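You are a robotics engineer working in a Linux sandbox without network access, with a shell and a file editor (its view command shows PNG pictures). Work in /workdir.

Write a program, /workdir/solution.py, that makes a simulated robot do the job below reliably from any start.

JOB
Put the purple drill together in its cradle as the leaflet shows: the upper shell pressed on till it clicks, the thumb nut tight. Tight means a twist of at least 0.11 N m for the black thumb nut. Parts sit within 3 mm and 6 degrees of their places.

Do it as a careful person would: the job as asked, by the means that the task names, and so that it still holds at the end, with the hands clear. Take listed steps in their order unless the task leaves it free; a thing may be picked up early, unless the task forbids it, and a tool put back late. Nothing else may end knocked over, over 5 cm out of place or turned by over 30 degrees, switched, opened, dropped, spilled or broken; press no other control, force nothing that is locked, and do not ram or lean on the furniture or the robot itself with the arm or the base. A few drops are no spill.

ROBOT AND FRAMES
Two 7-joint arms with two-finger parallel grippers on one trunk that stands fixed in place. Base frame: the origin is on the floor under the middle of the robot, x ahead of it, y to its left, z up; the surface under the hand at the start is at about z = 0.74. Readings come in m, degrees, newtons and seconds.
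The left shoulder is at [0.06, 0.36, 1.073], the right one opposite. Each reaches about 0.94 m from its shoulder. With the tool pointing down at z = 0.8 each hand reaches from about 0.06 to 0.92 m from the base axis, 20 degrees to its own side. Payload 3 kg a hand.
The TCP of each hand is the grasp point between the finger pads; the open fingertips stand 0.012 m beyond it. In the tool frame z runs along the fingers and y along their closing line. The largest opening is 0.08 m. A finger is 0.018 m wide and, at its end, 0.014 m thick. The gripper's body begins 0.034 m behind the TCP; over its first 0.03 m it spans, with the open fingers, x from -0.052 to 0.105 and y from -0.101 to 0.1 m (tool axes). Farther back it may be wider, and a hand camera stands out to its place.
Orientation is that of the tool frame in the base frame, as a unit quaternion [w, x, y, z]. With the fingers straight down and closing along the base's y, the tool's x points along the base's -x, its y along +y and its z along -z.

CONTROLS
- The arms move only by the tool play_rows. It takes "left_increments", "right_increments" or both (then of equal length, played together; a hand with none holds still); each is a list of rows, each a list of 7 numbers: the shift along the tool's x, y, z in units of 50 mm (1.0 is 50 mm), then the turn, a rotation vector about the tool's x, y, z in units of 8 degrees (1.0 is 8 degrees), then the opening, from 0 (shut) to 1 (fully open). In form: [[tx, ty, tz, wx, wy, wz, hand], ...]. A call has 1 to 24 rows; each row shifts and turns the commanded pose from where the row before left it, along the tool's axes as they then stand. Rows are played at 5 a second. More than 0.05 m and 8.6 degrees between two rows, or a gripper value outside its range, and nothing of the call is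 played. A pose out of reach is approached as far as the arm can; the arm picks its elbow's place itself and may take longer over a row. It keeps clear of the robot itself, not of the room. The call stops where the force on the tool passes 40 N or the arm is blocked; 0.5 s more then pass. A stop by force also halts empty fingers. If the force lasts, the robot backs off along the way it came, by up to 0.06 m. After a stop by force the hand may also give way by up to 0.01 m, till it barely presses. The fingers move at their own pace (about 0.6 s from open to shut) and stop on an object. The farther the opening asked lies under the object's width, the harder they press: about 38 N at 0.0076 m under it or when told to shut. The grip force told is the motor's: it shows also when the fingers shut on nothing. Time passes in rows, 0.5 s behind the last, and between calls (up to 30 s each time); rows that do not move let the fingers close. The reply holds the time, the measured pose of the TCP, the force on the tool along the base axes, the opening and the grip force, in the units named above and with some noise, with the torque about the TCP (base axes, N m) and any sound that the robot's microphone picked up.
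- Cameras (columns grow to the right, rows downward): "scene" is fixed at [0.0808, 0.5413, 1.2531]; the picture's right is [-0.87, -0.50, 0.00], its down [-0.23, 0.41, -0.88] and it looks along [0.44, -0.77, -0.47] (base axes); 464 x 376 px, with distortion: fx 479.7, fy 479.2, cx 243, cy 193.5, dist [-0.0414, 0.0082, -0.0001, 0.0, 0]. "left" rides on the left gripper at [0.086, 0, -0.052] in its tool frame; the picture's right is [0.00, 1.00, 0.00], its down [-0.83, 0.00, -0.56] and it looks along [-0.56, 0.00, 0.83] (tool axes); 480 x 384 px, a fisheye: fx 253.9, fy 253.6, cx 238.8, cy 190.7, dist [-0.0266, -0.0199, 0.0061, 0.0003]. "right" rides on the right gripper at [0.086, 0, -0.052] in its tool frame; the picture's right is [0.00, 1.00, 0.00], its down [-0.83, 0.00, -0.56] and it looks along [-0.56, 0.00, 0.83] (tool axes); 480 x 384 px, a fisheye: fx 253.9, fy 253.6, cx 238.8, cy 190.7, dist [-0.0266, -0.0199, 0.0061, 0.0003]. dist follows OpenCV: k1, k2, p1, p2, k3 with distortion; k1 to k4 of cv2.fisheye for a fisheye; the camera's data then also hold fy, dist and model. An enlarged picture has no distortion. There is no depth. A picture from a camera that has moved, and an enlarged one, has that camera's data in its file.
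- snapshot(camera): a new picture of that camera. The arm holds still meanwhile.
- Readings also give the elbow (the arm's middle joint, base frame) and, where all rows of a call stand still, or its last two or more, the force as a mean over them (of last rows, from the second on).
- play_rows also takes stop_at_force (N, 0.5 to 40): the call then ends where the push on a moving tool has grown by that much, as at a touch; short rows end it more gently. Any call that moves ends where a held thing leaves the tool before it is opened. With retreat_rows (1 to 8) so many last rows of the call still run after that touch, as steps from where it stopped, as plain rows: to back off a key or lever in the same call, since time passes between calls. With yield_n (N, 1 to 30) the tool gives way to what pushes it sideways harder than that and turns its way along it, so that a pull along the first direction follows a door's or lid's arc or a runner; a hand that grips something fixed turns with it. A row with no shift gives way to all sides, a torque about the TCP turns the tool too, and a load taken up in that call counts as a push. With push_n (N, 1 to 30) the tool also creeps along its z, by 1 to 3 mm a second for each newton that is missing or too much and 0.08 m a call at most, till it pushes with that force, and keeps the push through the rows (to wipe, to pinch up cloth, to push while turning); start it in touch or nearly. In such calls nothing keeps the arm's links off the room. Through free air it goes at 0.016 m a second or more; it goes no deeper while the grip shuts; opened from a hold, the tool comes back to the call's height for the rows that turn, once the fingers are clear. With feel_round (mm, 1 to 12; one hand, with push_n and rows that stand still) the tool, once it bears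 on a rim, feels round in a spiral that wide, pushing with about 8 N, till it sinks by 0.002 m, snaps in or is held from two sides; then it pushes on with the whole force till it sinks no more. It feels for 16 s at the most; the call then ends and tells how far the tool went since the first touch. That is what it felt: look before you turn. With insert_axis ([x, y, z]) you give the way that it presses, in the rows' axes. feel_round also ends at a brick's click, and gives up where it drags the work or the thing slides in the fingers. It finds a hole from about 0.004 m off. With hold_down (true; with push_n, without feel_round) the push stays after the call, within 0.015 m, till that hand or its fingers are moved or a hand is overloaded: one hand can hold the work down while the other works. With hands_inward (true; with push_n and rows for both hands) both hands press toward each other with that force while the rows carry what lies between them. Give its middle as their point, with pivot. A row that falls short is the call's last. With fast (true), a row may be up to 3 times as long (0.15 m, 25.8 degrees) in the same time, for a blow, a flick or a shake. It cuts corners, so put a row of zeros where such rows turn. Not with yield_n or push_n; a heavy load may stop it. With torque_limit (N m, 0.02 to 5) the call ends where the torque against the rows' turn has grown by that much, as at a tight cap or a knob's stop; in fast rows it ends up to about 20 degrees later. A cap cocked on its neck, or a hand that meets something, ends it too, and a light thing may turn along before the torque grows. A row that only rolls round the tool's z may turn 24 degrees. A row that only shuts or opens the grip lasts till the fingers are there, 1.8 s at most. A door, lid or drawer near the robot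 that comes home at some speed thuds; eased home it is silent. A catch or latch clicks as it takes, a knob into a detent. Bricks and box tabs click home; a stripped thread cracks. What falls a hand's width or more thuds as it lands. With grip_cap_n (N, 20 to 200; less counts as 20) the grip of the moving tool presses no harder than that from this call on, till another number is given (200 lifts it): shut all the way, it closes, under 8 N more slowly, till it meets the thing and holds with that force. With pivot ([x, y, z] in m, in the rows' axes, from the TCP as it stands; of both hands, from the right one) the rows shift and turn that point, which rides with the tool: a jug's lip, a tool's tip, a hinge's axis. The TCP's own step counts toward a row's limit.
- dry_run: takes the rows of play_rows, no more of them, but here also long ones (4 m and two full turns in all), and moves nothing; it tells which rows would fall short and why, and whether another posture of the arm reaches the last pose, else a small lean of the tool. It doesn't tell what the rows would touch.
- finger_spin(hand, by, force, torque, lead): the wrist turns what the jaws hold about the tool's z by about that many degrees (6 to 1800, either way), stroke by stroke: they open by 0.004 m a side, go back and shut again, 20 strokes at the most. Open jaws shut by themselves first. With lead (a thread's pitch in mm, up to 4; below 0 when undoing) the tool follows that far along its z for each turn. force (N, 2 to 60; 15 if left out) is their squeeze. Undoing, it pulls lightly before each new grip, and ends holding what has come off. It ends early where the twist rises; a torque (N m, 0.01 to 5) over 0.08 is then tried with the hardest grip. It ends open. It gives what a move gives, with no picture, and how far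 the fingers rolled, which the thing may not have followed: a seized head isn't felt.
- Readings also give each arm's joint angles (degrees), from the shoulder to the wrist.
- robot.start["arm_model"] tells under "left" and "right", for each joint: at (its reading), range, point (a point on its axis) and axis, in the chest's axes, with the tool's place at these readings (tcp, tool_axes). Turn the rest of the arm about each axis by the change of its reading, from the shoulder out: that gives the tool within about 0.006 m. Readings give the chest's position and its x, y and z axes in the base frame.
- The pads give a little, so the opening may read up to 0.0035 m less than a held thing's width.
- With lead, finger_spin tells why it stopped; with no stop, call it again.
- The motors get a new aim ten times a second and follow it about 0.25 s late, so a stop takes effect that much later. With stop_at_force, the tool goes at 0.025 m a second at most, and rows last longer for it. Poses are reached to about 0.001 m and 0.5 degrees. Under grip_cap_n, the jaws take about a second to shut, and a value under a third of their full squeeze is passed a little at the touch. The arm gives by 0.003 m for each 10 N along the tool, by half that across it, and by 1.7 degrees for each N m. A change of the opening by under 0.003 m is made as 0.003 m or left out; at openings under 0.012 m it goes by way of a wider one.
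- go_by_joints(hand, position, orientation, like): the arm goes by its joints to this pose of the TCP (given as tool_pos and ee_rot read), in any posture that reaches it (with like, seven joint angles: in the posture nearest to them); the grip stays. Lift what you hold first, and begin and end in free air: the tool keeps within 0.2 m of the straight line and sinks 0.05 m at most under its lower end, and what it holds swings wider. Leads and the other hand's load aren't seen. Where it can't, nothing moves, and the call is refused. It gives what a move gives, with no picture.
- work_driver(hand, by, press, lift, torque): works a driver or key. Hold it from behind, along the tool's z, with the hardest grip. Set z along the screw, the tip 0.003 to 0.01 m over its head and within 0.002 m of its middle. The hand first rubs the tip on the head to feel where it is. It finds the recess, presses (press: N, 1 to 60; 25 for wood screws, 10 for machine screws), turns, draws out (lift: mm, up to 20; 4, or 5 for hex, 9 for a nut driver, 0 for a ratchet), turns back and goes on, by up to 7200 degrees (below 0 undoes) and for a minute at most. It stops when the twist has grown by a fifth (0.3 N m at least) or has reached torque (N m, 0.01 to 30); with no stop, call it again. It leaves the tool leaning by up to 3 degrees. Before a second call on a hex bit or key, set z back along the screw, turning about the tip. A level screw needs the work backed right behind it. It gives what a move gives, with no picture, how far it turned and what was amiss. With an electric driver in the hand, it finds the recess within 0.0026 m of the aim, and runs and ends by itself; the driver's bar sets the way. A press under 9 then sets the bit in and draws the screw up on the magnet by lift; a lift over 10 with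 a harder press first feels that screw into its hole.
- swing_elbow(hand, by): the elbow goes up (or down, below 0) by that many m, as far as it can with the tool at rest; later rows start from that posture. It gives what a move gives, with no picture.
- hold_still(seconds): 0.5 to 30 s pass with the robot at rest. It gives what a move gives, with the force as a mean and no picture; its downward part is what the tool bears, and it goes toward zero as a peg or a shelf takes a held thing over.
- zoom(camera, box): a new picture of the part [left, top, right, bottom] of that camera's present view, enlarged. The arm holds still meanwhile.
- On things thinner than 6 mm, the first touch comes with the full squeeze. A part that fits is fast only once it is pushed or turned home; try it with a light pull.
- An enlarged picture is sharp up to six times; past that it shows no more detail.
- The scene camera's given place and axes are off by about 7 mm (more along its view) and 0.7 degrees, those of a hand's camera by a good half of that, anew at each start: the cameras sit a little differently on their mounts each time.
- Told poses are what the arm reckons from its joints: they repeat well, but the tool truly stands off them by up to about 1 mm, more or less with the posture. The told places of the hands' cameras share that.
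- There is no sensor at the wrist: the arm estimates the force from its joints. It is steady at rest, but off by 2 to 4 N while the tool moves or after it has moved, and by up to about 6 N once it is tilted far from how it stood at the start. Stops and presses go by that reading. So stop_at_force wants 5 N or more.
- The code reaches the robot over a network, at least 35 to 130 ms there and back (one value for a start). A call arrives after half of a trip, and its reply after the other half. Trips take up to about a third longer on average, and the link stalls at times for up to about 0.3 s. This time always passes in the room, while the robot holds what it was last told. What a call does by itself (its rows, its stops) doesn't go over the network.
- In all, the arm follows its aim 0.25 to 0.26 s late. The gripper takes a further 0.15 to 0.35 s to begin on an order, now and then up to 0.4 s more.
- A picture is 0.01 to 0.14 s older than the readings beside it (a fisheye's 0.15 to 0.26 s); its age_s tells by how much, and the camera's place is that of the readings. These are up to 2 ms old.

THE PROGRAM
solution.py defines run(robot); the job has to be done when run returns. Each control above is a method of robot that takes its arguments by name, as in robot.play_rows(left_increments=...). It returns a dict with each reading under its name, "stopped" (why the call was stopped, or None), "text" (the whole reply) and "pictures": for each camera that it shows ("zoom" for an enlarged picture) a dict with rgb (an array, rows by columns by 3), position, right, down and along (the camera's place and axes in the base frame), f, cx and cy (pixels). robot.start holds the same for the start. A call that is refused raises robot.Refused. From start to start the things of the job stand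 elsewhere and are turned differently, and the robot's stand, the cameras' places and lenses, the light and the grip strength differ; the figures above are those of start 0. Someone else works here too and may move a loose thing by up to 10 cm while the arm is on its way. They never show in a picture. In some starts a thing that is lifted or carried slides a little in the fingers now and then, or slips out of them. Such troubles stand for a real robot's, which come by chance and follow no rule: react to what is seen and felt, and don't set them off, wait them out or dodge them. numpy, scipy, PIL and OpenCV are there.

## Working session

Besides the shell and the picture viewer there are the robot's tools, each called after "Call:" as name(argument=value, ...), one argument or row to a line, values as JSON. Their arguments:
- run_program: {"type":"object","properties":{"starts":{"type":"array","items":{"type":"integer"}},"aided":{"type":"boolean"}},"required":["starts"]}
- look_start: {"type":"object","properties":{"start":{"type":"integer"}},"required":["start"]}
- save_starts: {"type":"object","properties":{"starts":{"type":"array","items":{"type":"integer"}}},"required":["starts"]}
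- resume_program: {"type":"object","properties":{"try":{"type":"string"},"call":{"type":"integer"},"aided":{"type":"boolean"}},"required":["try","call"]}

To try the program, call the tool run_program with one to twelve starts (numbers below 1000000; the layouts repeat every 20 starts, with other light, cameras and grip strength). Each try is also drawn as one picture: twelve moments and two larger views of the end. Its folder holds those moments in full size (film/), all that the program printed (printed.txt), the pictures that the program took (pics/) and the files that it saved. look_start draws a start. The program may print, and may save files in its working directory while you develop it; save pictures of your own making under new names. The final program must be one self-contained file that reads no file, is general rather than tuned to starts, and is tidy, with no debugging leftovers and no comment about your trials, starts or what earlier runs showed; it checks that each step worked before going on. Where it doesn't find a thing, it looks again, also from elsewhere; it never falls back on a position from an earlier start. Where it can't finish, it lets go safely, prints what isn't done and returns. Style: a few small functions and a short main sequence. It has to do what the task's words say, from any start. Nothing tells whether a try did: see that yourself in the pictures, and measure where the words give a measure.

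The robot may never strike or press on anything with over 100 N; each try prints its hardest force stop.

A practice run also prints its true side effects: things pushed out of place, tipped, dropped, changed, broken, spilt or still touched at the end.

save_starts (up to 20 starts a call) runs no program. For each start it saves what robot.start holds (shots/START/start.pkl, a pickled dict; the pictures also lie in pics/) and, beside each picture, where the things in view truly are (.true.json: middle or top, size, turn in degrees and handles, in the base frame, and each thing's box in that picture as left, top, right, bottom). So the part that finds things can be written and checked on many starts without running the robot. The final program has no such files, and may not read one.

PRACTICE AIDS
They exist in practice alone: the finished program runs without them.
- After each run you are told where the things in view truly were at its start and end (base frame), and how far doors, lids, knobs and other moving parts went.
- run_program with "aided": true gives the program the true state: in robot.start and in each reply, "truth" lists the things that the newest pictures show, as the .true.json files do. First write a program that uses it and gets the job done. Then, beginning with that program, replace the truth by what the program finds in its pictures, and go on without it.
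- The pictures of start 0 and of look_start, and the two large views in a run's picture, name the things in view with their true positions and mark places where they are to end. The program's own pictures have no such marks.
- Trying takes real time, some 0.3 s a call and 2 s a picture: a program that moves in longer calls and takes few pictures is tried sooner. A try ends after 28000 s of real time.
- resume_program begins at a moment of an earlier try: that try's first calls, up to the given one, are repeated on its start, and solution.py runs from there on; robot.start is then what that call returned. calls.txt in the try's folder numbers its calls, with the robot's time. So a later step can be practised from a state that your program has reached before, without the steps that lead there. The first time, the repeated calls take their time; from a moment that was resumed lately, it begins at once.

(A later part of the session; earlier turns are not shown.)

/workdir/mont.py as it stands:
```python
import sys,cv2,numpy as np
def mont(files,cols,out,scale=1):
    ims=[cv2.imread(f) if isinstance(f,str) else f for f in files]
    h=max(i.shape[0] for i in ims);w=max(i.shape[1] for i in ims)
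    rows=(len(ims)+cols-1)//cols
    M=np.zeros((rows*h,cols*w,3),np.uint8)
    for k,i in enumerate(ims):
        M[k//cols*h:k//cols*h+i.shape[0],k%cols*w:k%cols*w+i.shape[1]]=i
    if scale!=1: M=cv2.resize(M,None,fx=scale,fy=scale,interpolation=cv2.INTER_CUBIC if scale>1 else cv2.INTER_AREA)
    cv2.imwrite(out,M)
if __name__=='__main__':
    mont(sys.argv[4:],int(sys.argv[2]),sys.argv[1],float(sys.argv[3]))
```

View /workdir/tmp/a.png

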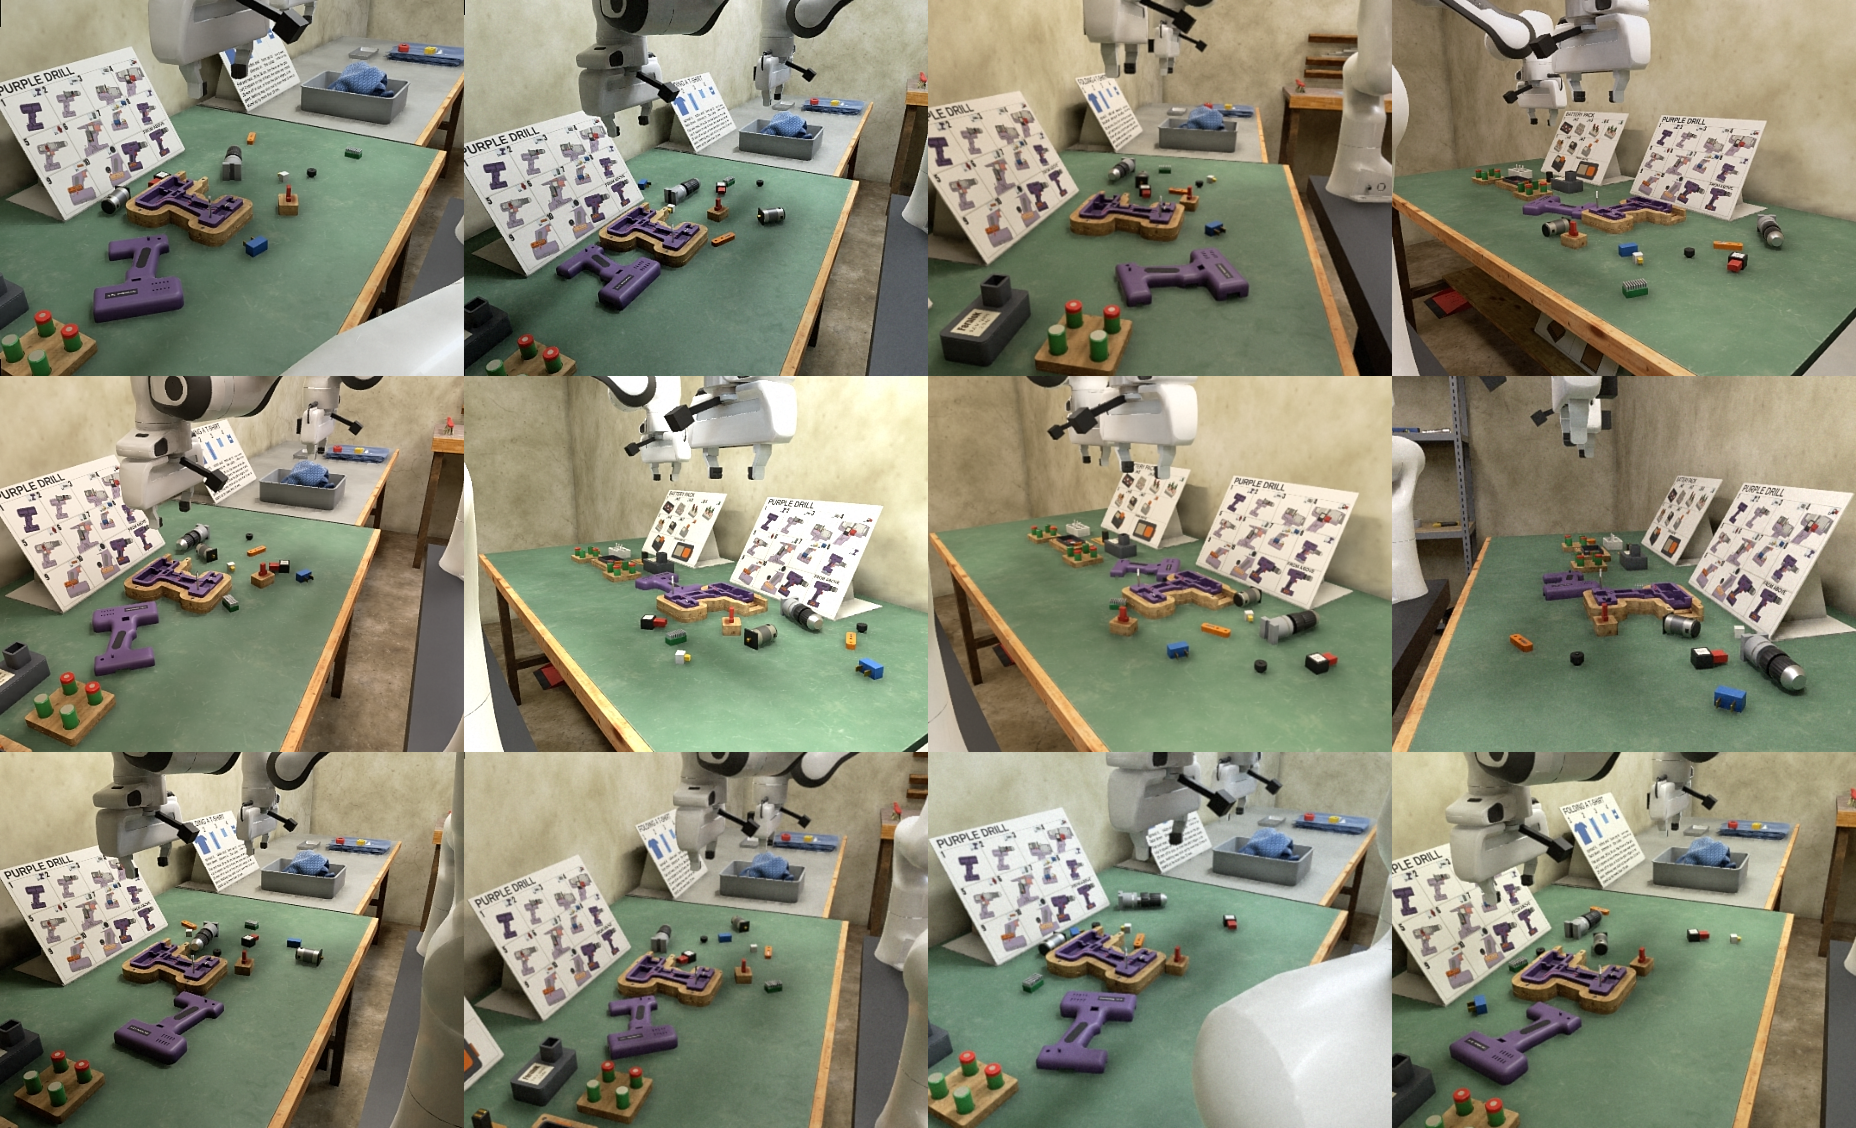

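View /workdir/tmp/b.png

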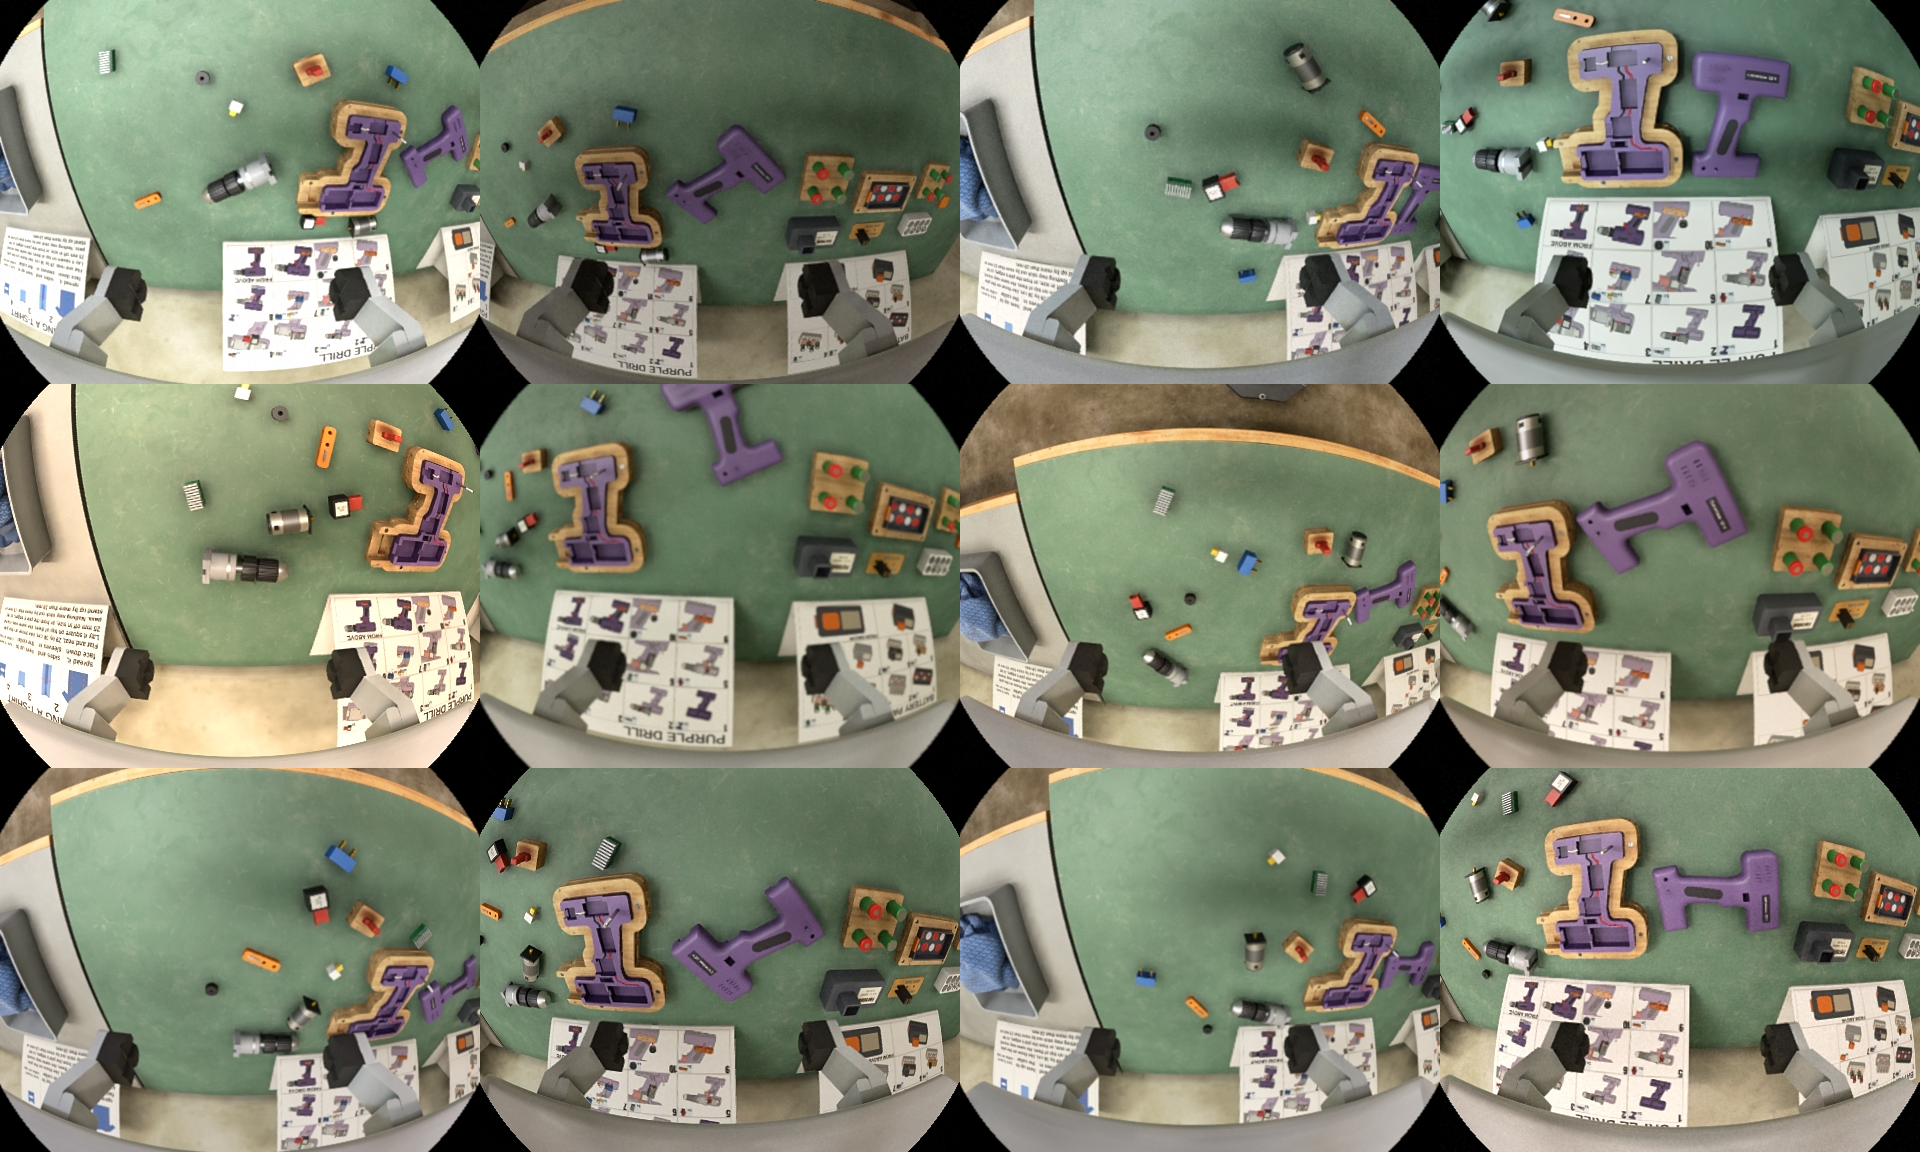

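```bash
cd /workdir; cat > base.py <<'E'
import numpy as np, cv2, pickle
from scipy.spatial.transform import Rotation as Rot

def Rz(a): return Rot.from_euler('z', a, degrees=True).as_matrix()
DOWN = np.diag([-1., 1., -1.])
def quat_R(q): return Rot.from_quat([q[1], q[2], q[3], q[0]]).as_matrix()

class Arm:
    def __init__(s, robot, name):
        s.r, s.n = robot, name
        s.take(robot.start); s.grip = min(1, s.opening / .08)
    def take(s, o):
        s.o = o
        s.p = np.array(o[s.n + '_tool_pos']); s.R = quat_R(o[s.n + '_ee_rot'])
        s.opening = o[s.n + '_opening']; s.F = np.array(o[s.n + '_wrist_force'])
        return o
    def rows(s, p, R, step=.045, turn=7.5, p0=None, R0=None):
        p0 = s.p if p0 is None else p0; R0 = s.R if R0 is None else R0
        w = Rot.from_matrix(R0.T @ R).as_rotvec(degrees=True)
        n = int(max(1, np.ceil(np.linalg.norm(p - p0) / step), np.ceil(np.linalg.norm(w) / turn)))
        out = []
        for i in range(n):
            Ri = R0 @ Rot.from_rotvec(w * i / n, degrees=True).as_matrix()
            out.append([*(Ri.T @ (p - p0) / n / .05), *(w / n / 8), s.grip])
        return [[float(v) for v in r] for r in out]
    def play(s, rows, **k):
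        for i in range(0, len(rows), 24):
            o = s.take(s.r.play_rows(**{s.n + '_increments': rows[i:i + 24]}, **k))
            if o['stopped']: print('STOP', o['stopped']); break
        return o
    def go(s, p, R=None, step=.045, **k):
        R = s.R if R is None else R
        o = s.play(s.rows(np.array(p, float), R, step), **k)
        print('go', s.n, np.round(p, 4), 'err mm', np.round((s.p - p) * 1000, 1), 'deg', round(np.degrees(Rot.from_matrix(s.R.T @ R).magnitude()), 2), 't', o['clock'])
        return o
E
cat > ex1.py <<'E'
def run(robot):
    L=Arm(robot,'left'); R=Arm(robot,'right')
    print(robot.start['text']); print(robot.start['arm_model'])
    o=robot.zoom(camera='scene',box=[0,50,190,230]); print(o['text'], {k:v for k,v in o['pictures']['zoom'].items() if k!='rgb'}, o['pictures']['zoom']['rgb'].shape)
    o=L.go([0.5,0.35,1.1]); print(o['text'], o['pictures'].keys())
    # look at leaflet, camera upright
    Rl=Rot.from_euler('y',-20,degrees=True).as_matrix()@DOWN
    R.go([0.72,-0.13,1.1],Rl)
    o=robot.snapshot(camera='right')
    for x in range(3):
        for y in range(2):
            robot.zoom(camera='right',box=[90+x*95,60+y*95,90+x*95+120,60+y*95+110])
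    R.go([0.62,-0.153,0.97],Rot.from_euler('y',20,degrees=True).as_matrix()@DOWN)
    o=robot.snapshot(camera='right')
    o=robot.zoom(camera='right',box=[100,30,380,300]); print(o['text'], {k:v for k,v in o['pictures']['zoom'].items() if k!='rgb'}, o['pictures']['zoom']['rgb'].shape)
E
cat base.py ex1.py > solution.py
```

```text
(no output)
```

Call:
run_program(
  starts=[0],
  aided=true,
)

```text
start 0: the program ran to its end; ended at 7 s after 13 calls; force stops 0; side effects: none; picture: runs/002_start0/film.png
truly, at the start (base frame, m): drill motor middle [0.779, -0.099, 0.758], turned -78.0 degrees; drill gearbox middle [0.661, -0.386, 0.762], turned -62.0 degrees; trigger switch middle [0.763, -0.22, 0.752], turned 87.0 degrees; speed control board middle [0.425, -0.602, 0.751], turned 86.0 degrees; contact block middle [0.445, -0.104, 0.751], turned 74.0 degrees; work light middle [0.526, -0.388, 0.75], turned -23.0 degrees; direction slider middle [0.455, -0.269, 0.769], turned -62.0 degrees; bit holder middle [0.714, -0.571, 0.746], turned -68.0 degrees; upper drill shell middle [0.579, 0.066, 0.755], turned 44.0 degrees; black thumb nut middle [0.473, -0.439, 0.749], turned 154.0 degrees; slider stand middle [0.455, -0.269, 0.752], turned -62.0 degrees; battery cell middle [0.538, 0.243, 0.766], turned 90.0 degrees; battery cell middle [0.592, 0.243, 0.766], turned 90.0 degrees; lower drill shell middle [0.621, -0.153, 0.79], turned -90.0 degrees; battery cell middle [0.538, 0.297, 0.766], turned 90.0 degrees; cell stand middle [0.565, 0.27, 0.748], turned -90.0 degrees
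truly, at the end (base frame, m): drill motor middle [0.779, -0.099, 0.758], turned -78.0 degrees; drill gearbox middle [0.661, -0.386, 0.762], turned -62.0 degrees; trigger switch middle [0.763, -0.22, 0.752], turned 87.0 degrees; speed control board middle [0.425, -0.602, 0.751], turned 86.0 degrees; contact block middle [0.445, -0.104, 0.751], turned 74.0 degrees; work light middle [0.526, -0.388, 0.75], turned -23.0 degrees; direction slider middle [0.455, -0.269, 0.769], turned -62.0 degrees; bit holder middle [0.714, -0.571, 0.746], turned -68.0 degrees; upper drill shell middle [0.579, 0.066, 0.755], turned 44.0 degrees; black thumb nut middle [0.473, -0.439, 0.749], turned 154.0 degrees; lower drill shell middle [0.621, -0.153, 0.79], turned -90.0 degrees; slider stand middle [0.455, -0.269, 0.752], turned -62.0 degrees; purple drill leaflet middle [0.926, -0.206, 0.873], turned -89.0 degrees; battery cell middle [0.538, 0.297, 0.766], turned 90.0 degrees; battery cell middle [0.592, 0.297, 0.766], turned 90.0 degrees; battery cell middle [0.538, 0.243, 0.766], turned 90.0 degrees
des': [False, False, False, False, False, False, False], 'tcp': [0.4075, 0.0504, 0.0291], 'tool_axes': [[-1.0, -0.0003, -0.0002], [-0.0003, 1.0, -0.0001], [0.0002, -0.0001, -1.0]]}, 'right': {'at': [-2.27, -19.94, -0.6, 134.97, -0.36, 65.05, -2.71], 'range': [[-164.0, 164.0], [-99.0, 99.0], [-164.0, 164.0], [6.0, 174.0], [-164.0, 164.0], [-33.0, 179.0], [-209.0, 119.0]], 'point': [[0.06, -0.36, 0.0], [0.06, -0.36, 0.0], [-0.0477, -0.3557, 0.2971], [0.0298, -0.3597, 0.3252], [0.4121, -0.3783, 0.2375], [0.4121, -0.3783, 0.2375], [0.4999, -0.3826, 0.1303]], 'axis': [[0.0, 0.0, 1.0], [0.0396, 0.9992, 0.0], [-0.3408, 0.0135, 0.94], [0.0494, 0.9988, 0.0036], [0.905, -0.0433, -0.4231], [0.0468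, 0.9989, -0.0021], [-0.0015, -0.002, -1.0]], 'slides': [False, False, False, False, False, False, False], 'tcp': [0.4997, -0.3828, 0.0303], 'tool_axes': [[-1.0, -0.0004, 0.0015], [-0.0004, 1.0, -0.002], [-0.0015, -0.002, -1.0]]}}
2.08 times; it has an f, cx and cy of its own {'position': array([0.0808, 0.5413, 1.2531]), 'right': array([-0.8669, -0.4986,  0.    ]), 'down': array([-0.2345,  0.4077, -0.8825]), 'along': array([ 0.44  , -0.765 , -0.4703]), 'f': 999.4, 'cx': 513.8, 'cy': 303.2, 'age_s': 0.114} (380, 464, 3)
go left [0.5  0.35 1.1 ] err mm [-0.4 -1.   0.3] deg 0.0 t 2.8
clock: 2.8
left_tool_pos: [0.4996, 0.349, 1.1003]
left_ee_rot: [0.0, 0.0, 1.0, 0.0]
left_wrist_force: [-0.2, 0.4, -0.1]
left_ft_torque: [0.19, -0.14, -0.21]
left_opening: 0.0799
left_finger_force: 0.1
left_joint angles: [16.0, -20.6, -13.3, 135.4, -5.2, 64.7, 5.7]
left_elbow: [0.031, 0.3881, 1.397]
right_tool_pos: [0.4997, -0.3831, 1.1032]
right_ee_rot: [-0.001, 0.0, 1.0, -0.001]
right_wrist_force: [0.6, 1.5, 0.1]
right_ft_torque: [-0.1, -0.05, -0.15]
right_opening: 0.0799
right_finger_force: 0.1
right_joint angles: [-2.3, -19.9, -0.6, 135.0, -0.4, 65.1, -2.7]
right_elbow: [0.0299, -0.36, 1.3979]
left joints allow a turn about the tool's z of: [260.0, -120.0]
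chest position: [0.0, 0.0001, 1.0731]
chest axes: [[1.0, 0.0, 0.0], [0.0, 1.0, 0.0], [0.0, 0.0, 1.0]] dict_keys([])
go right [ 0.72 -0.13  1.1 ] err mm [-0.9  0.3  0.1] deg 0.42 t 4.9
go right [ 0.62  -0.153  0.97 ] err mm [ 1.7 -0.2 -0.6] deg 0.38 t 7.2
1.23 times; it has an f, cx and cy of its own {'position': array([ 0.5579, -0.1536,  1.0471]), 'right': array([-0.0029,  1.    , -0.0025]), 'down': array([0.9675, 0.0034, 0.2529]), 'along': array([ 0.2529, -0.0017, -0.9675]), 'f': 311.8, 'cx': 237.0, 'cy': 294.9, 'age_s': 0.214} (480, 480, 3)
```

```bash
cd /workdir; ls -R runs/002_start0; cat runs/002_start0/printed.txt | head -30; cat runs/002_start0/calls.txt; cat runs/002_start0/pics/*zoom*.json; python3 mont.py tmp/a.png 3 1 runs/002_start0/pics/*zoom*.png
```

```text
runs/002_start0:
calls.txt
film
film.png
pics
printed.txt
solution.py

runs/002_start0/film:
00_0s.png
01_0s.png
02_0s.png
03_5s.png
04_5s.png
05_5s.png
06_5s.png
07_5s.png
08_5s.png
09_7s.png
10_7s.png
11_7s.png

runs/002_start0/pics:
000_left.json
000_left.png
000_right.json
000_right.png
000_scene.json
000_scene.png
001_zoom.json
001_zoom.png
004_right.json
004_right.png
005_zoom.json
005_zoom.png
007_zoom.json
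007_zoom.png
008_zoom.json
008_zoom.png
009_zoom.json
009_zoom.png
010_zoom.json
010_zoom.png
011_zoom.json
011_zoom.png
013_right.json
013_right.png
014_zoom.json
014_zoom.png
clock: 0.0
left_tool_pos: [0.4074, 0.0505, 1.1022]
left_ee_rot: [0.0, 0.0, 1.0, 0.0]
left_wrist_force: [0.0, 0.0, 0.0]
left_ft_torque: [0.0, 0.0, 0.0]
left_opening: 0.0799
left_finger_force: 0.1
left_joint angles: [31.9, -15.7, 9.1, 130.9, 2.7, 64.6, 39.5]
left_elbow: [0.0471, 0.3529, 1.399]
right_tool_pos: [0.4999, -0.3827, 1.1032]
right_ee_rot: [-0.001, 0.0, 1.0, -0.001]
right_wrist_force: [0.0, 0.0, 0.0]
right_ft_torque: [0.0, 0.0, 0.0]
right_opening: 0.0799
right_finger_force: 0.0
right_joint angles: [-2.3, -19.9, -0.6, 135.0, -0.4, 65.0, -2.7]
right_elbow: [0.0299, -0.36, 1.3979]
chest position: [0.0, 0.0001, 1.0731]
chest axes: [[1.0, 0.0004, 0.0], [-0.0004, 1.0, 0.0], [0.0, 0.0, 1.0]]
{'left': {'at': [31.9, -15.7, 9.11, 130.92, 2.71, 64.6, 39.53], 'range': [[-164.0, 164.0], [-99.0, 99.0], [-164.0, 164.0], [6.0, 174.0], [-164.0, 164.0], [-33.0, 179.0], [-209.0, 119.0]], 'point': [[0.06, 0.36, 0.0], [0.06, 0.36, 0.0], [-0.0126, 0.4052, 0.3042], [0.0471, 0.3526, 0.3263], [0.3395, 0.1065, 0.2361], [0.3395, 0.1065, 0.2361], [0.4074, 0.0505, 0.1291]], 'axis': [[0.0, 0.0, -1.0], [0.5284, 0.849, 0.0], [0.2297, -0.143, -0.9627], [0.6511, 0.7577, 0.0428], [-0.6971, 0.5748, 0.4287], [0.6362, 0.7715, 0.0001], [-0.0002, 0.0001, 1.0]], 'slides': [False, False, False, False, False, False, False], 'tcp': [0.4075, 0.0504, 0.0291], 'tool_axes': [[-1.0, -0.0003, -0.0002], [-0.0003, 1.0, -0.0001], [0.0002, -0.0001, -1.0]]}, 'right': {'at': [-2.27, -19.94, -0.6, 134.97, -0.36, 65.05, -2.71], 'range': [[-164.0, 164.0], [-99.0, 99.0], [-164.0, 164.0], [6.0, 174.0], [-164.0, 164.0], [-33.0, 179.0], [-209.0, 119.0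]], 'point': [[0.06, -0.36, 0.0], [0.06, -0.36, 0.0], [-0.0477, -0.3557, 0.2971], [0.0298, -0.3597, 0.3252], [0.4121, -0.3783, 0.2375], [0.4121, -0.3783, 0.2375], [0.4999, -0.3826, 0.1303]], 'axis': [[0.0, 0.0, 1.0], [0.0396, 0.9992, 0.0], [-0.3408, 0.0135, 0.94], [0.0494, 0.9988, 0.0036], [0.905, -0.0433, -0.4231], [0.0468, 0.9989, -0.0021], [-0.0015, -0.002, -1.0]], 'slides': [False, False, False, False, False, False, False], 'tcp': [0.4997, -0.3828, 0.0303], 'tool_axes': [[-1.0, -0.0004, 0.0015], [-0.0004, 1.0, -0.002], [-0.0015, -0.002, -1.0]]}}
2.08 times; it has an f, cx and cy of its own {'position': array([0.0808, 0.5413, 1.2531]), 'right': array([-0.8669, -0.4986,  0.    ]), 'down': array([-0.2345,  0.4077, -0.8825]), 'along': array([ 0.44  , -0.765 , -0.4703]), 'f': 999.4, 'cx': 513.8, 'cy': 303.2, 'age_s': 0.114} (380, 464, 3)
go left [0.5  0.35 1.1 ] err mm [-0.4 -1.   0.3] deg 0.0 t 2.8
clock: 2.8
left_tool_pos: [0.4996, 0.349, 1.1003]
left_ee_rot: [0.0, 0.0, 1.0, 0.0]
left_wrist_force: [-0.2, 0.4, -0.1]
left_ft_torque: [0.19, -0.14, -0.21]
left_opening: 0.0799
left_finger_force: 0.1
left_joint angles: [16.0, -20.6, -13.3, 135.4, -5.2, 64.7, 5.7]
1 0.1 s zoom
2 2.8 s play_rows
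3 4.9 s play_rows
4 5.0 s snapshot
5 5.0 s zoom
6 5.1 s zoom
7 5.1 s zoom
8 5.2 s zoom
9 5.2 s zoom
10 5.3 s zoom
11 7.2 s play_rows
12 7.3 s snapshot
13 7.3 s zoom
{"position": [0.0808, 0.5413, 1.2531], "right": [-0.8669, -0.4986, 0.0], "down": [-0.2345, 0.4077, -0.8825], "along": [0.44, -0.765, -0.4703], "f": 999.4, "cx": 513.8, "cy": 303.2, "age_s": 0.114}{"position": [0.6208, -0.1293, 1.119], "right": [-0.0013, 1.0, -0.0012], "down": [0.5895, 0.0018, 0.8077], "along": [0.8077, 0.0003, -0.5895], "f": 729.9, "cx": 563.1, "cy": 517.6, "age_s": 0.229}{"position": [0.6208, -0.1293, 1.119], "right": [-0.0015, 1.0, -0.001], "down": [0.5892, 0.0017, 0.808], "along": [0.808, 0.0006, -0.5892], "f": 816.8, "cx": 573.0, "cy": 163.3, "age_s": 0.213}{"position": [0.6207, -0.1297, 1.1192], "right": [-0.0015, 1.0, -0.0006], "down": [0.5884, 0.0014, 0.8085], "along": [0.8085, 0.0008, -0.5884], "f": 891.8, "cx": 213.8, "cy": 539.2, "age_s": 0.216}{"position": [0.6209, -0.1297, 1.1195], "right": [-0.0011, 1.0, -0.0006], "down": [0.5879, 0.0012, 0.8089], "along": [0.8089, 0.0005, -0.5879], "f": 962.0, "cx": 213.8, "cy": 160.4, "age_s": 0.21}{"position": [0.6211, -0.1298, 1.1197], "right": [-0.0009, 1.0, -0.0004], "down": [0.5876, 0.0009, 0.8091], "along": [0.8091, 0.0004, -0.5876], "f": 683.5, "cx": -112.3, "cy": 508.4, "age_s": 0.227}{"position": [0.6212, -0.1299, 1.1197], "right": [-0.0008, 1.0, -0.0004], "down": [0.5877, 0.0008, 0.8091], "along": [0.809, 0.0004, -0.5877], "f": 774.9, "cx": -127.3, "cy": 164.9, "age_s": 0.197}{"position": [0.5579, -0.1536, 1.0471], "right": [-0.0029, 1.0, -0.0025], "down": [0.9675, 0.0034, 0.2529], "along": [0.2529, -0.0017, -0.9675], "f": 311.8, "cx": 237.0, "cy": 294.9, "age_s": 0.214}
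```

View /workdir/tmp/a.png

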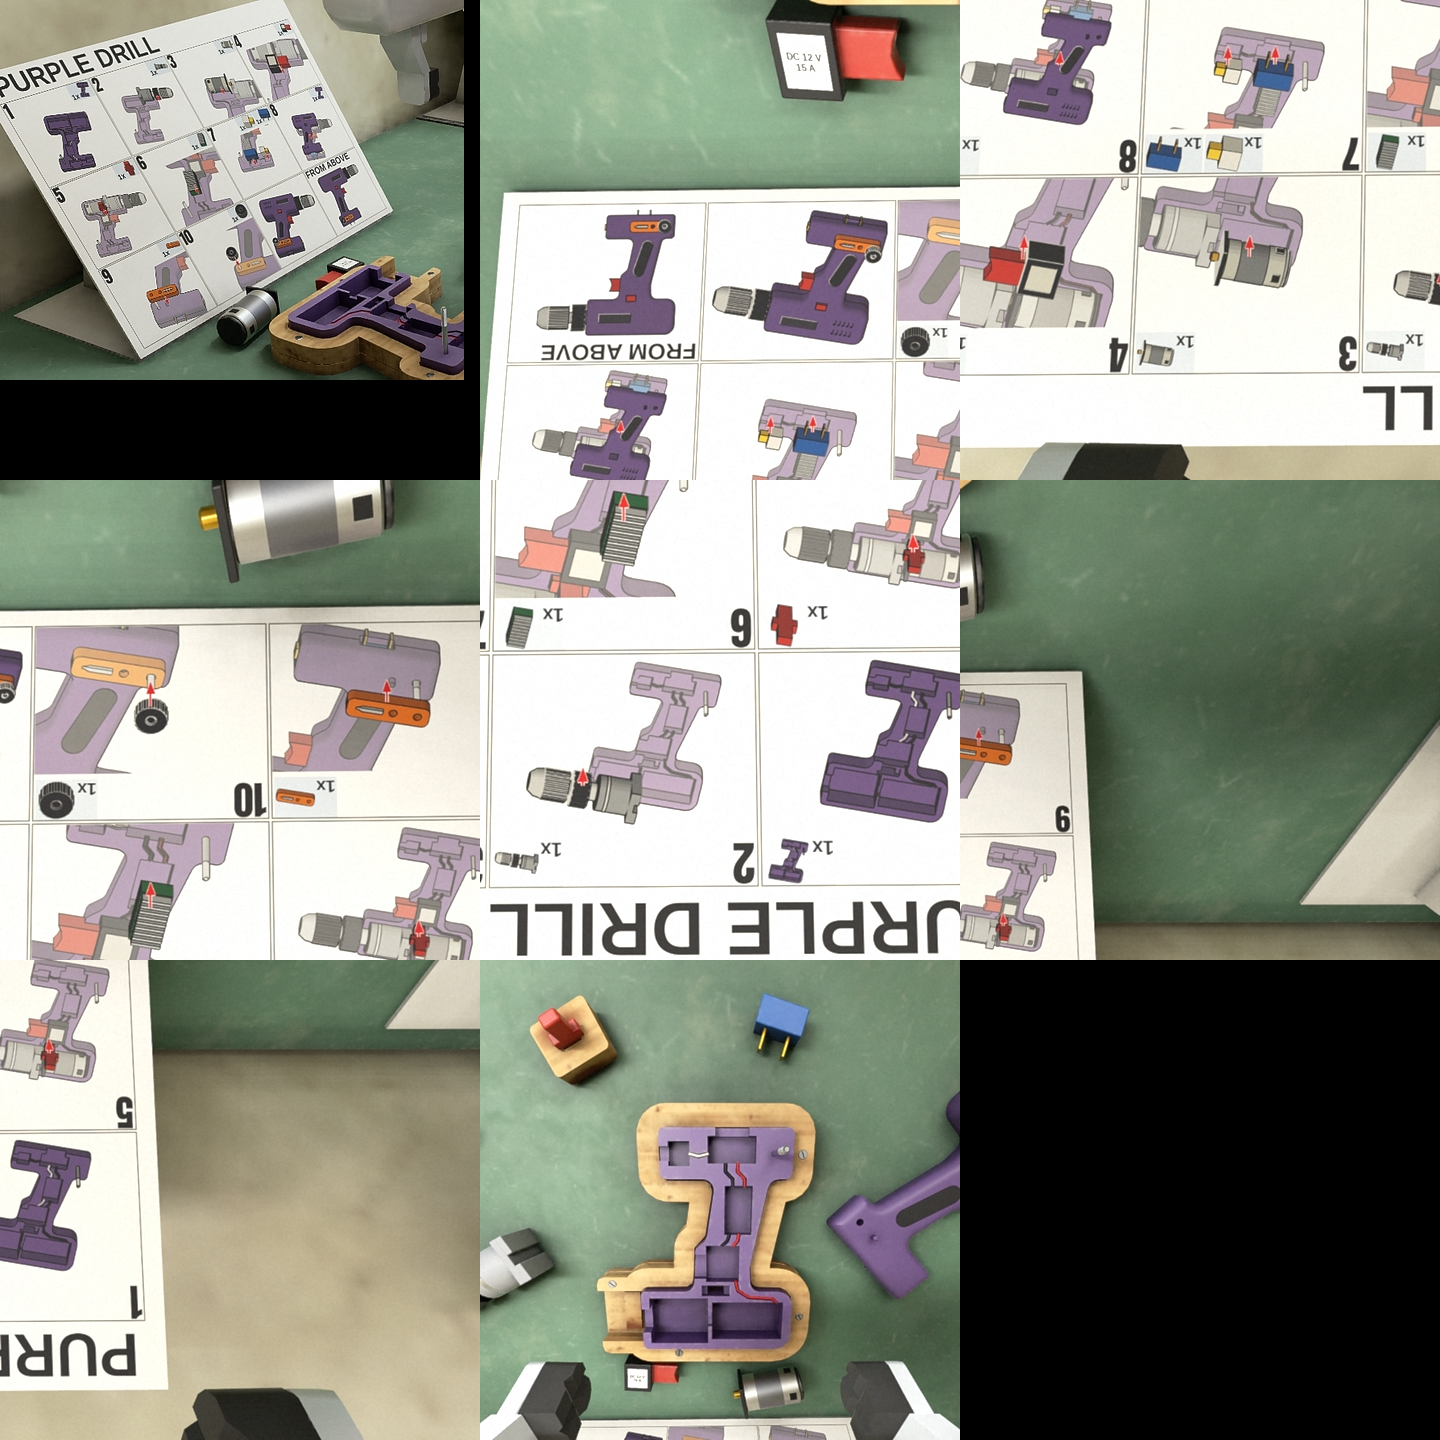

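View /workdir/runs/002_start0/film.png

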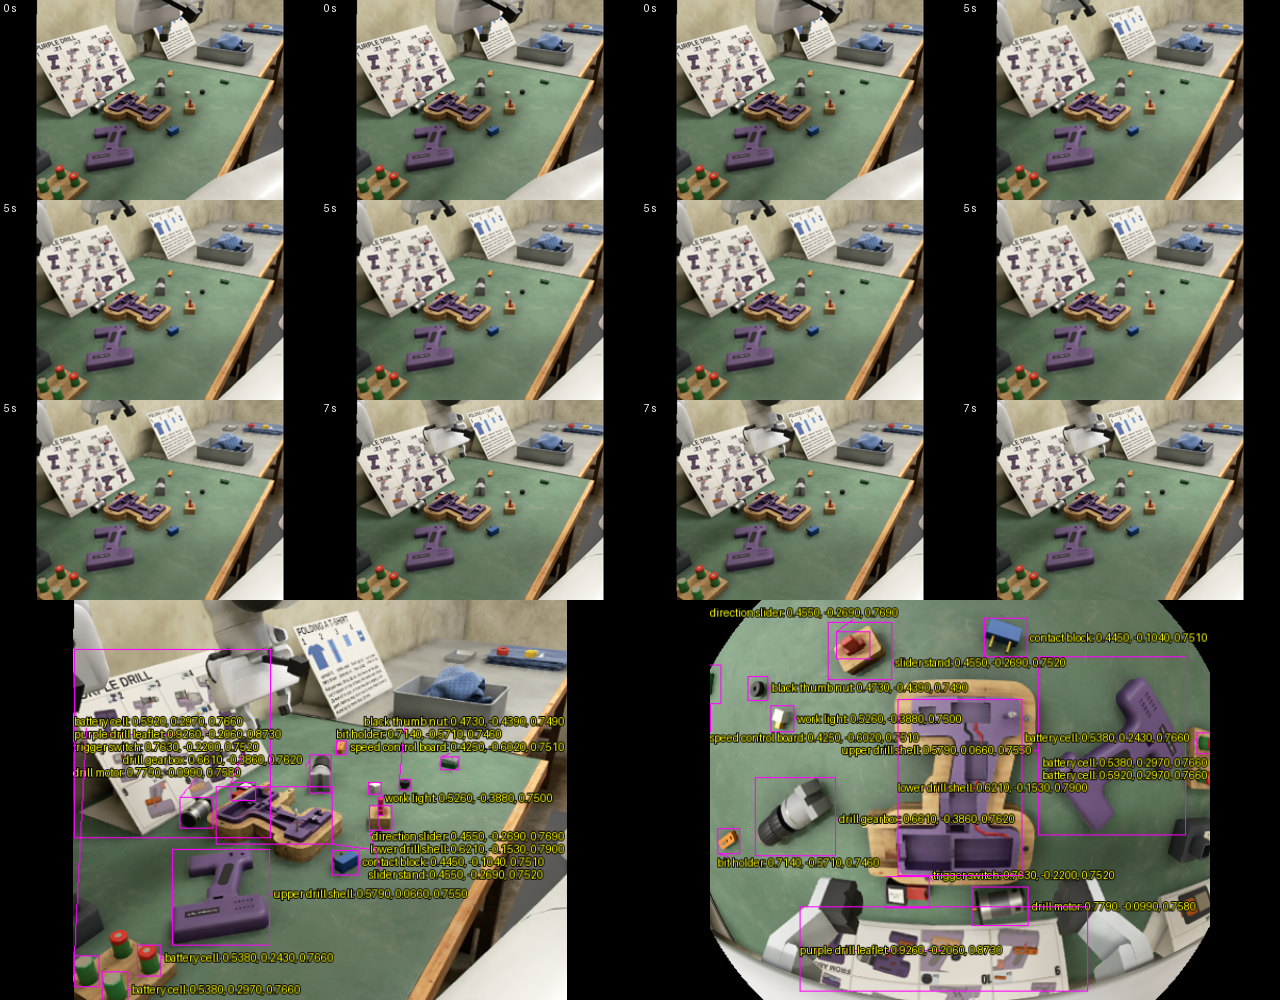

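```bash
cd /workdir; cat >> base.py <<'E'

CAM_T = np.array([.086, 0, -.052])
CAM_R = np.array([[0, 1, 0], [-.8261, 0, -.5636], [-.5636, 0, .8261]]).T   # columns: right, down, along
def fish_px(pic, P):
    Rc = np.array([pic['right'], pic['down'], pic['along']])
    q = (np.atleast_2d(P) - pic['position']) @ Rc.T
    r = np.hypot(q[:, 0], q[:, 1]) + 1e-12; th = np.arctan2(r, q[:, 2]); k = pic['dist']
    d = th * (1 + k[0] * th**2 + k[1] * th**4 + k[2] * th**6 + k[3] * th**8) / r
    return np.c_[pic['cx'] + pic['f'] * d * q[:, 0], pic['cy'] + pic['fy'] * d * q[:, 1]]
def zoom_at(robot, A, P, rad):
    pic = dict(robot.start['pictures'][A.n]); Rc = A.R @ CAM_R
    pic.update(position=A.p + A.R @ CAM_T, right=Rc[:, 0], down=Rc[:, 1], along=Rc[:, 2])
    c = fish_px(pic, np.array(P))[0]; h = max(20, pic['f'] * rad / np.linalg.norm(P - pic['position']))
    box = [max(0, c[0] - h), max(0, c[1] - h), min(480, c[0] + h), min(384, c[1] + h)]
    return robot.zoom(camera=A.n, box=[int(v) for v in box])
def view_pose(P, dist, yaw, pitch, roll=0):
    """tool pose such that the camera looks at P; pitch = tool tilt (34 -> camera straight down)"""
    R = Rz(yaw) @ Rot.from_euler('x', roll, degrees=True).as_matrix() @ Rot.from_euler('y', pitch, degrees=True).as_matrix() @ DOWN
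    c = np.array(P) - (R @ CAM_R)[:, 2] * dist
    return c - R @ CAM_T, R
E
cat > ex1.py <<'E'
LOG=[]
def rec(o,tag):
    LOG.append((tag,{k:v for k,v in o.items() if k!='text'}))
def run(robot):
    L=Arm(robot,'left'); R=Arm(robot,'right')
    print(robot.start['truth'][0])
    o=L.go([0.45,0.45,1.1])
    Rl=Rot.from_euler('y',-20,degrees=True).as_matrix()@DOWN
    R.go([0.72,-0.2,1.1],Rl)
    robot.hold_still(seconds=.5)
    o=robot.snapshot(camera='right'); rec(o,'leaf')
    for x in range(4):
        for y in range(3):
            rec(robot.zoom(camera='right',box=[125+x*58,110+y*48,125+x*58+70,110+y*48+70]),'leaf')
    C=np.array([0.621,-0.153,0.775])
    for yaw,pitch,roll in [(0,34,0),(0,0,0),(-90,0,0),(90,0,0),(170,0,0)]:
        for dx in [0.07,0.0,-0.07]:
            P=C+[dx,0,0]
            R.go(*view_pose(P,0.24,yaw,pitch,roll))
            robot.hold_still(seconds=.5)
            rec(zoom_at(robot,R,P,0.065),f'cradle {yaw} {pitch} {dx}')
    pickle.dump(LOG,open('log.pkl','wb'))
E
cat base.py ex1.py > solution.py
```

```text
(no output)
```

Call:
run_program(
  starts=[0],
  aided=true,
)

```text
start 0: the program ran to its end; ended at 50 s after 61 calls; force stops 0; side effects: none; picture: runs/003_start0/film.png
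truly, at the start (base frame, m): drill motor middle [0.779, -0.099, 0.758], turned -78.0 degrees; drill gearbox middle [0.661, -0.386, 0.762], turned -62.0 degrees; trigger switch middle [0.763, -0.22, 0.752], turned 87.0 degrees; speed control board middle [0.425, -0.602, 0.751], turned 86.0 degrees; contact block middle [0.445, -0.104, 0.751], turned 74.0 degrees; work light middle [0.526, -0.388, 0.75], turned -23.0 degrees; direction slider middle [0.455, -0.269, 0.769], turned -62.0 degrees; bit holder middle [0.714, -0.571, 0.746], turned -68.0 degrees; upper drill shell middle [0.579, 0.066, 0.755], turned 44.0 degrees; black thumb nut middle [0.473, -0.439, 0.749], turned 154.0 degrees; slider stand middle [0.455, -0.269, 0.752], turned -62.0 degrees; battery cell middle [0.538, 0.243, 0.766], turned 90.0 degrees; battery cell middle [0.592, 0.243, 0.766], turned 90.0 degrees; lower drill shell middle [0.621, -0.153, 0.79], turned -90.0 degrees; battery cell middle [0.538, 0.297, 0.766], turned 90.0 degrees; cell stand middle [0.565, 0.27, 0.748], turned -90.0 degrees
truly, at the end (base frame, m): drill motor middle [0.779, -0.099, 0.758], turned -78.0 degrees; drill gearbox middle [0.661, -0.386, 0.762], turned -62.0 degrees; trigger switch middle [0.763, -0.22, 0.752], turned 87.0 degrees; speed control board middle [0.425, -0.602, 0.751], turned 86.0 degrees; contact block middle [0.445, -0.104, 0.751], turned 74.0 degrees; work light middle [0.526, -0.388, 0.75], turned -23.0 degrees; direction slider middle [0.455, -0.269, 0.769], turned -62.0 degrees; bit holder middle [0.714, -0.571, 0.746], turned -68.0 degrees; upper drill shell middle [0.579, 0.066, 0.755], turned 44.0 degrees; black thumb nut middle [0.473, -0.439, 0.749], turned 154.0 degrees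; lower drill shell middle [0.621, -0.153, 0.79], turned -90.0 degrees; slider stand middle [0.455, -0.269, 0.752], turned -62.0 degrees; purple drill leaflet middle [0.926, -0.206, 0.873], turned -89.0 degrees; battery cell middle [0.538, 0.583, 0.766], turned 90.0 degrees; battery case middle [0.6, 0.438, 0.761], turned -90.0 degrees; battery cell middle [0.538, 0.297, 0.766], turned 90.0 degrees
{'name': 'drill motor', 'centre': [0.779, -0.099, 0.758], 'size': [0.072, 0.036, 0.036], 'yaw': -78.0, 'tilt': 0, 'foot_top_z': [0.74, 0.776]}
go left [0.45 0.45 1.1 ] err mm [-0.5  0.1  0.7] deg 0.34 t 2.4
go right [ 0.72 -0.2   1.1 ] err mm [-0.6  0.5 -0.1] deg 0.38 t 4.5
go right [ 0.7319 -0.153   0.9238] err mm [-0.9 -6.2 20.6] deg 6.6 t 8.8
go right [ 0.6619 -0.153   0.9238] err mm [-1.3 -0.7  0.1] deg 0.31 t 11.2
go right [ 0.5919 -0.153   0.9238] err mm [-0.2 -0.2 -0.7] deg 0.22 t 13.2
go right [ 0.6417 -0.153   0.9213] err mm [1.3 0.4 1.9] deg 0.26 t 15.9
go right [ 0.5717 -0.153   0.9213] err mm [-0.1 -0.1 -1.2] deg 0.26 t 17.9
go right [ 0.5017 -0.153   0.9213] err mm [0.3 0.5 0.1] deg 0.36 t 20.1
go right [ 0.691  -0.1037  0.9213] err mm [-0.2 -0.3 -0.1] deg 0.36 t 24.1
go right [ 0.621  -0.1037  0.9213] err mm [ 0.4 -0.3 -0.3] deg 0.16 t 26.9
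go right [ 0.551  -0.1037  0.9213] err mm [ 0.1  0.2 -0.8] deg 0.16 t 29.8
go right [ 0.691  -0.2023  0.9213] err mm [-0.1  1.2  0.3] deg 0.28 t 36.2
go right [ 0.621  -0.2023  0.9213] err mm [-1.1 -0.4 -0.8] deg 0.5 t 38.3
go right [ 0.551  -0.2023  0.9213] err mm [ 1.4 -0.9  0.4] deg 0.08 t 40.3
go right [ 0.7395 -0.1616  0.9213] err mm [-0.7  1.6  0. ] deg 0.6 t 44.2
go right [ 0.6695 -0.1616  0.9213] err mm [ 0.4 -0.  -0.1] deg 0.46 t 47.0
go right [ 0.5995 -0.1616  0.9213] err mm [0.9 0.6 0. ] deg 0.27 t 49.1
```

```bash
cd /workdir; ls runs/003_start0; python3 - <<'E'
import pickle,cv2,numpy as np
from mont import mont
L=pickle.load(open('runs/003_start0/log.pkl','rb'))
ims=[o['pictures']['zoom']['rgb'][::-1,::-1,::-1].copy() for t,o in L if t=='leaf' and 'zoom' in o['pictures']]
ims=[ims[x*3+y] for y in (2,1,0) for x in (3,2,1,0)]
mont(ims,4,'tmp/a.png')
ims=[o['pictures']['zoom']['rgb'][:,:,::-1].copy() for t,o in L if t!='leaf']
mont([ims[i*3+j] for j in (2,1,0) for i in range(4)],4,'tmp/b.png')
E
```

```text
calls.txt
film
film.png
log.pkl
pics
printed.txt
solution.py
```

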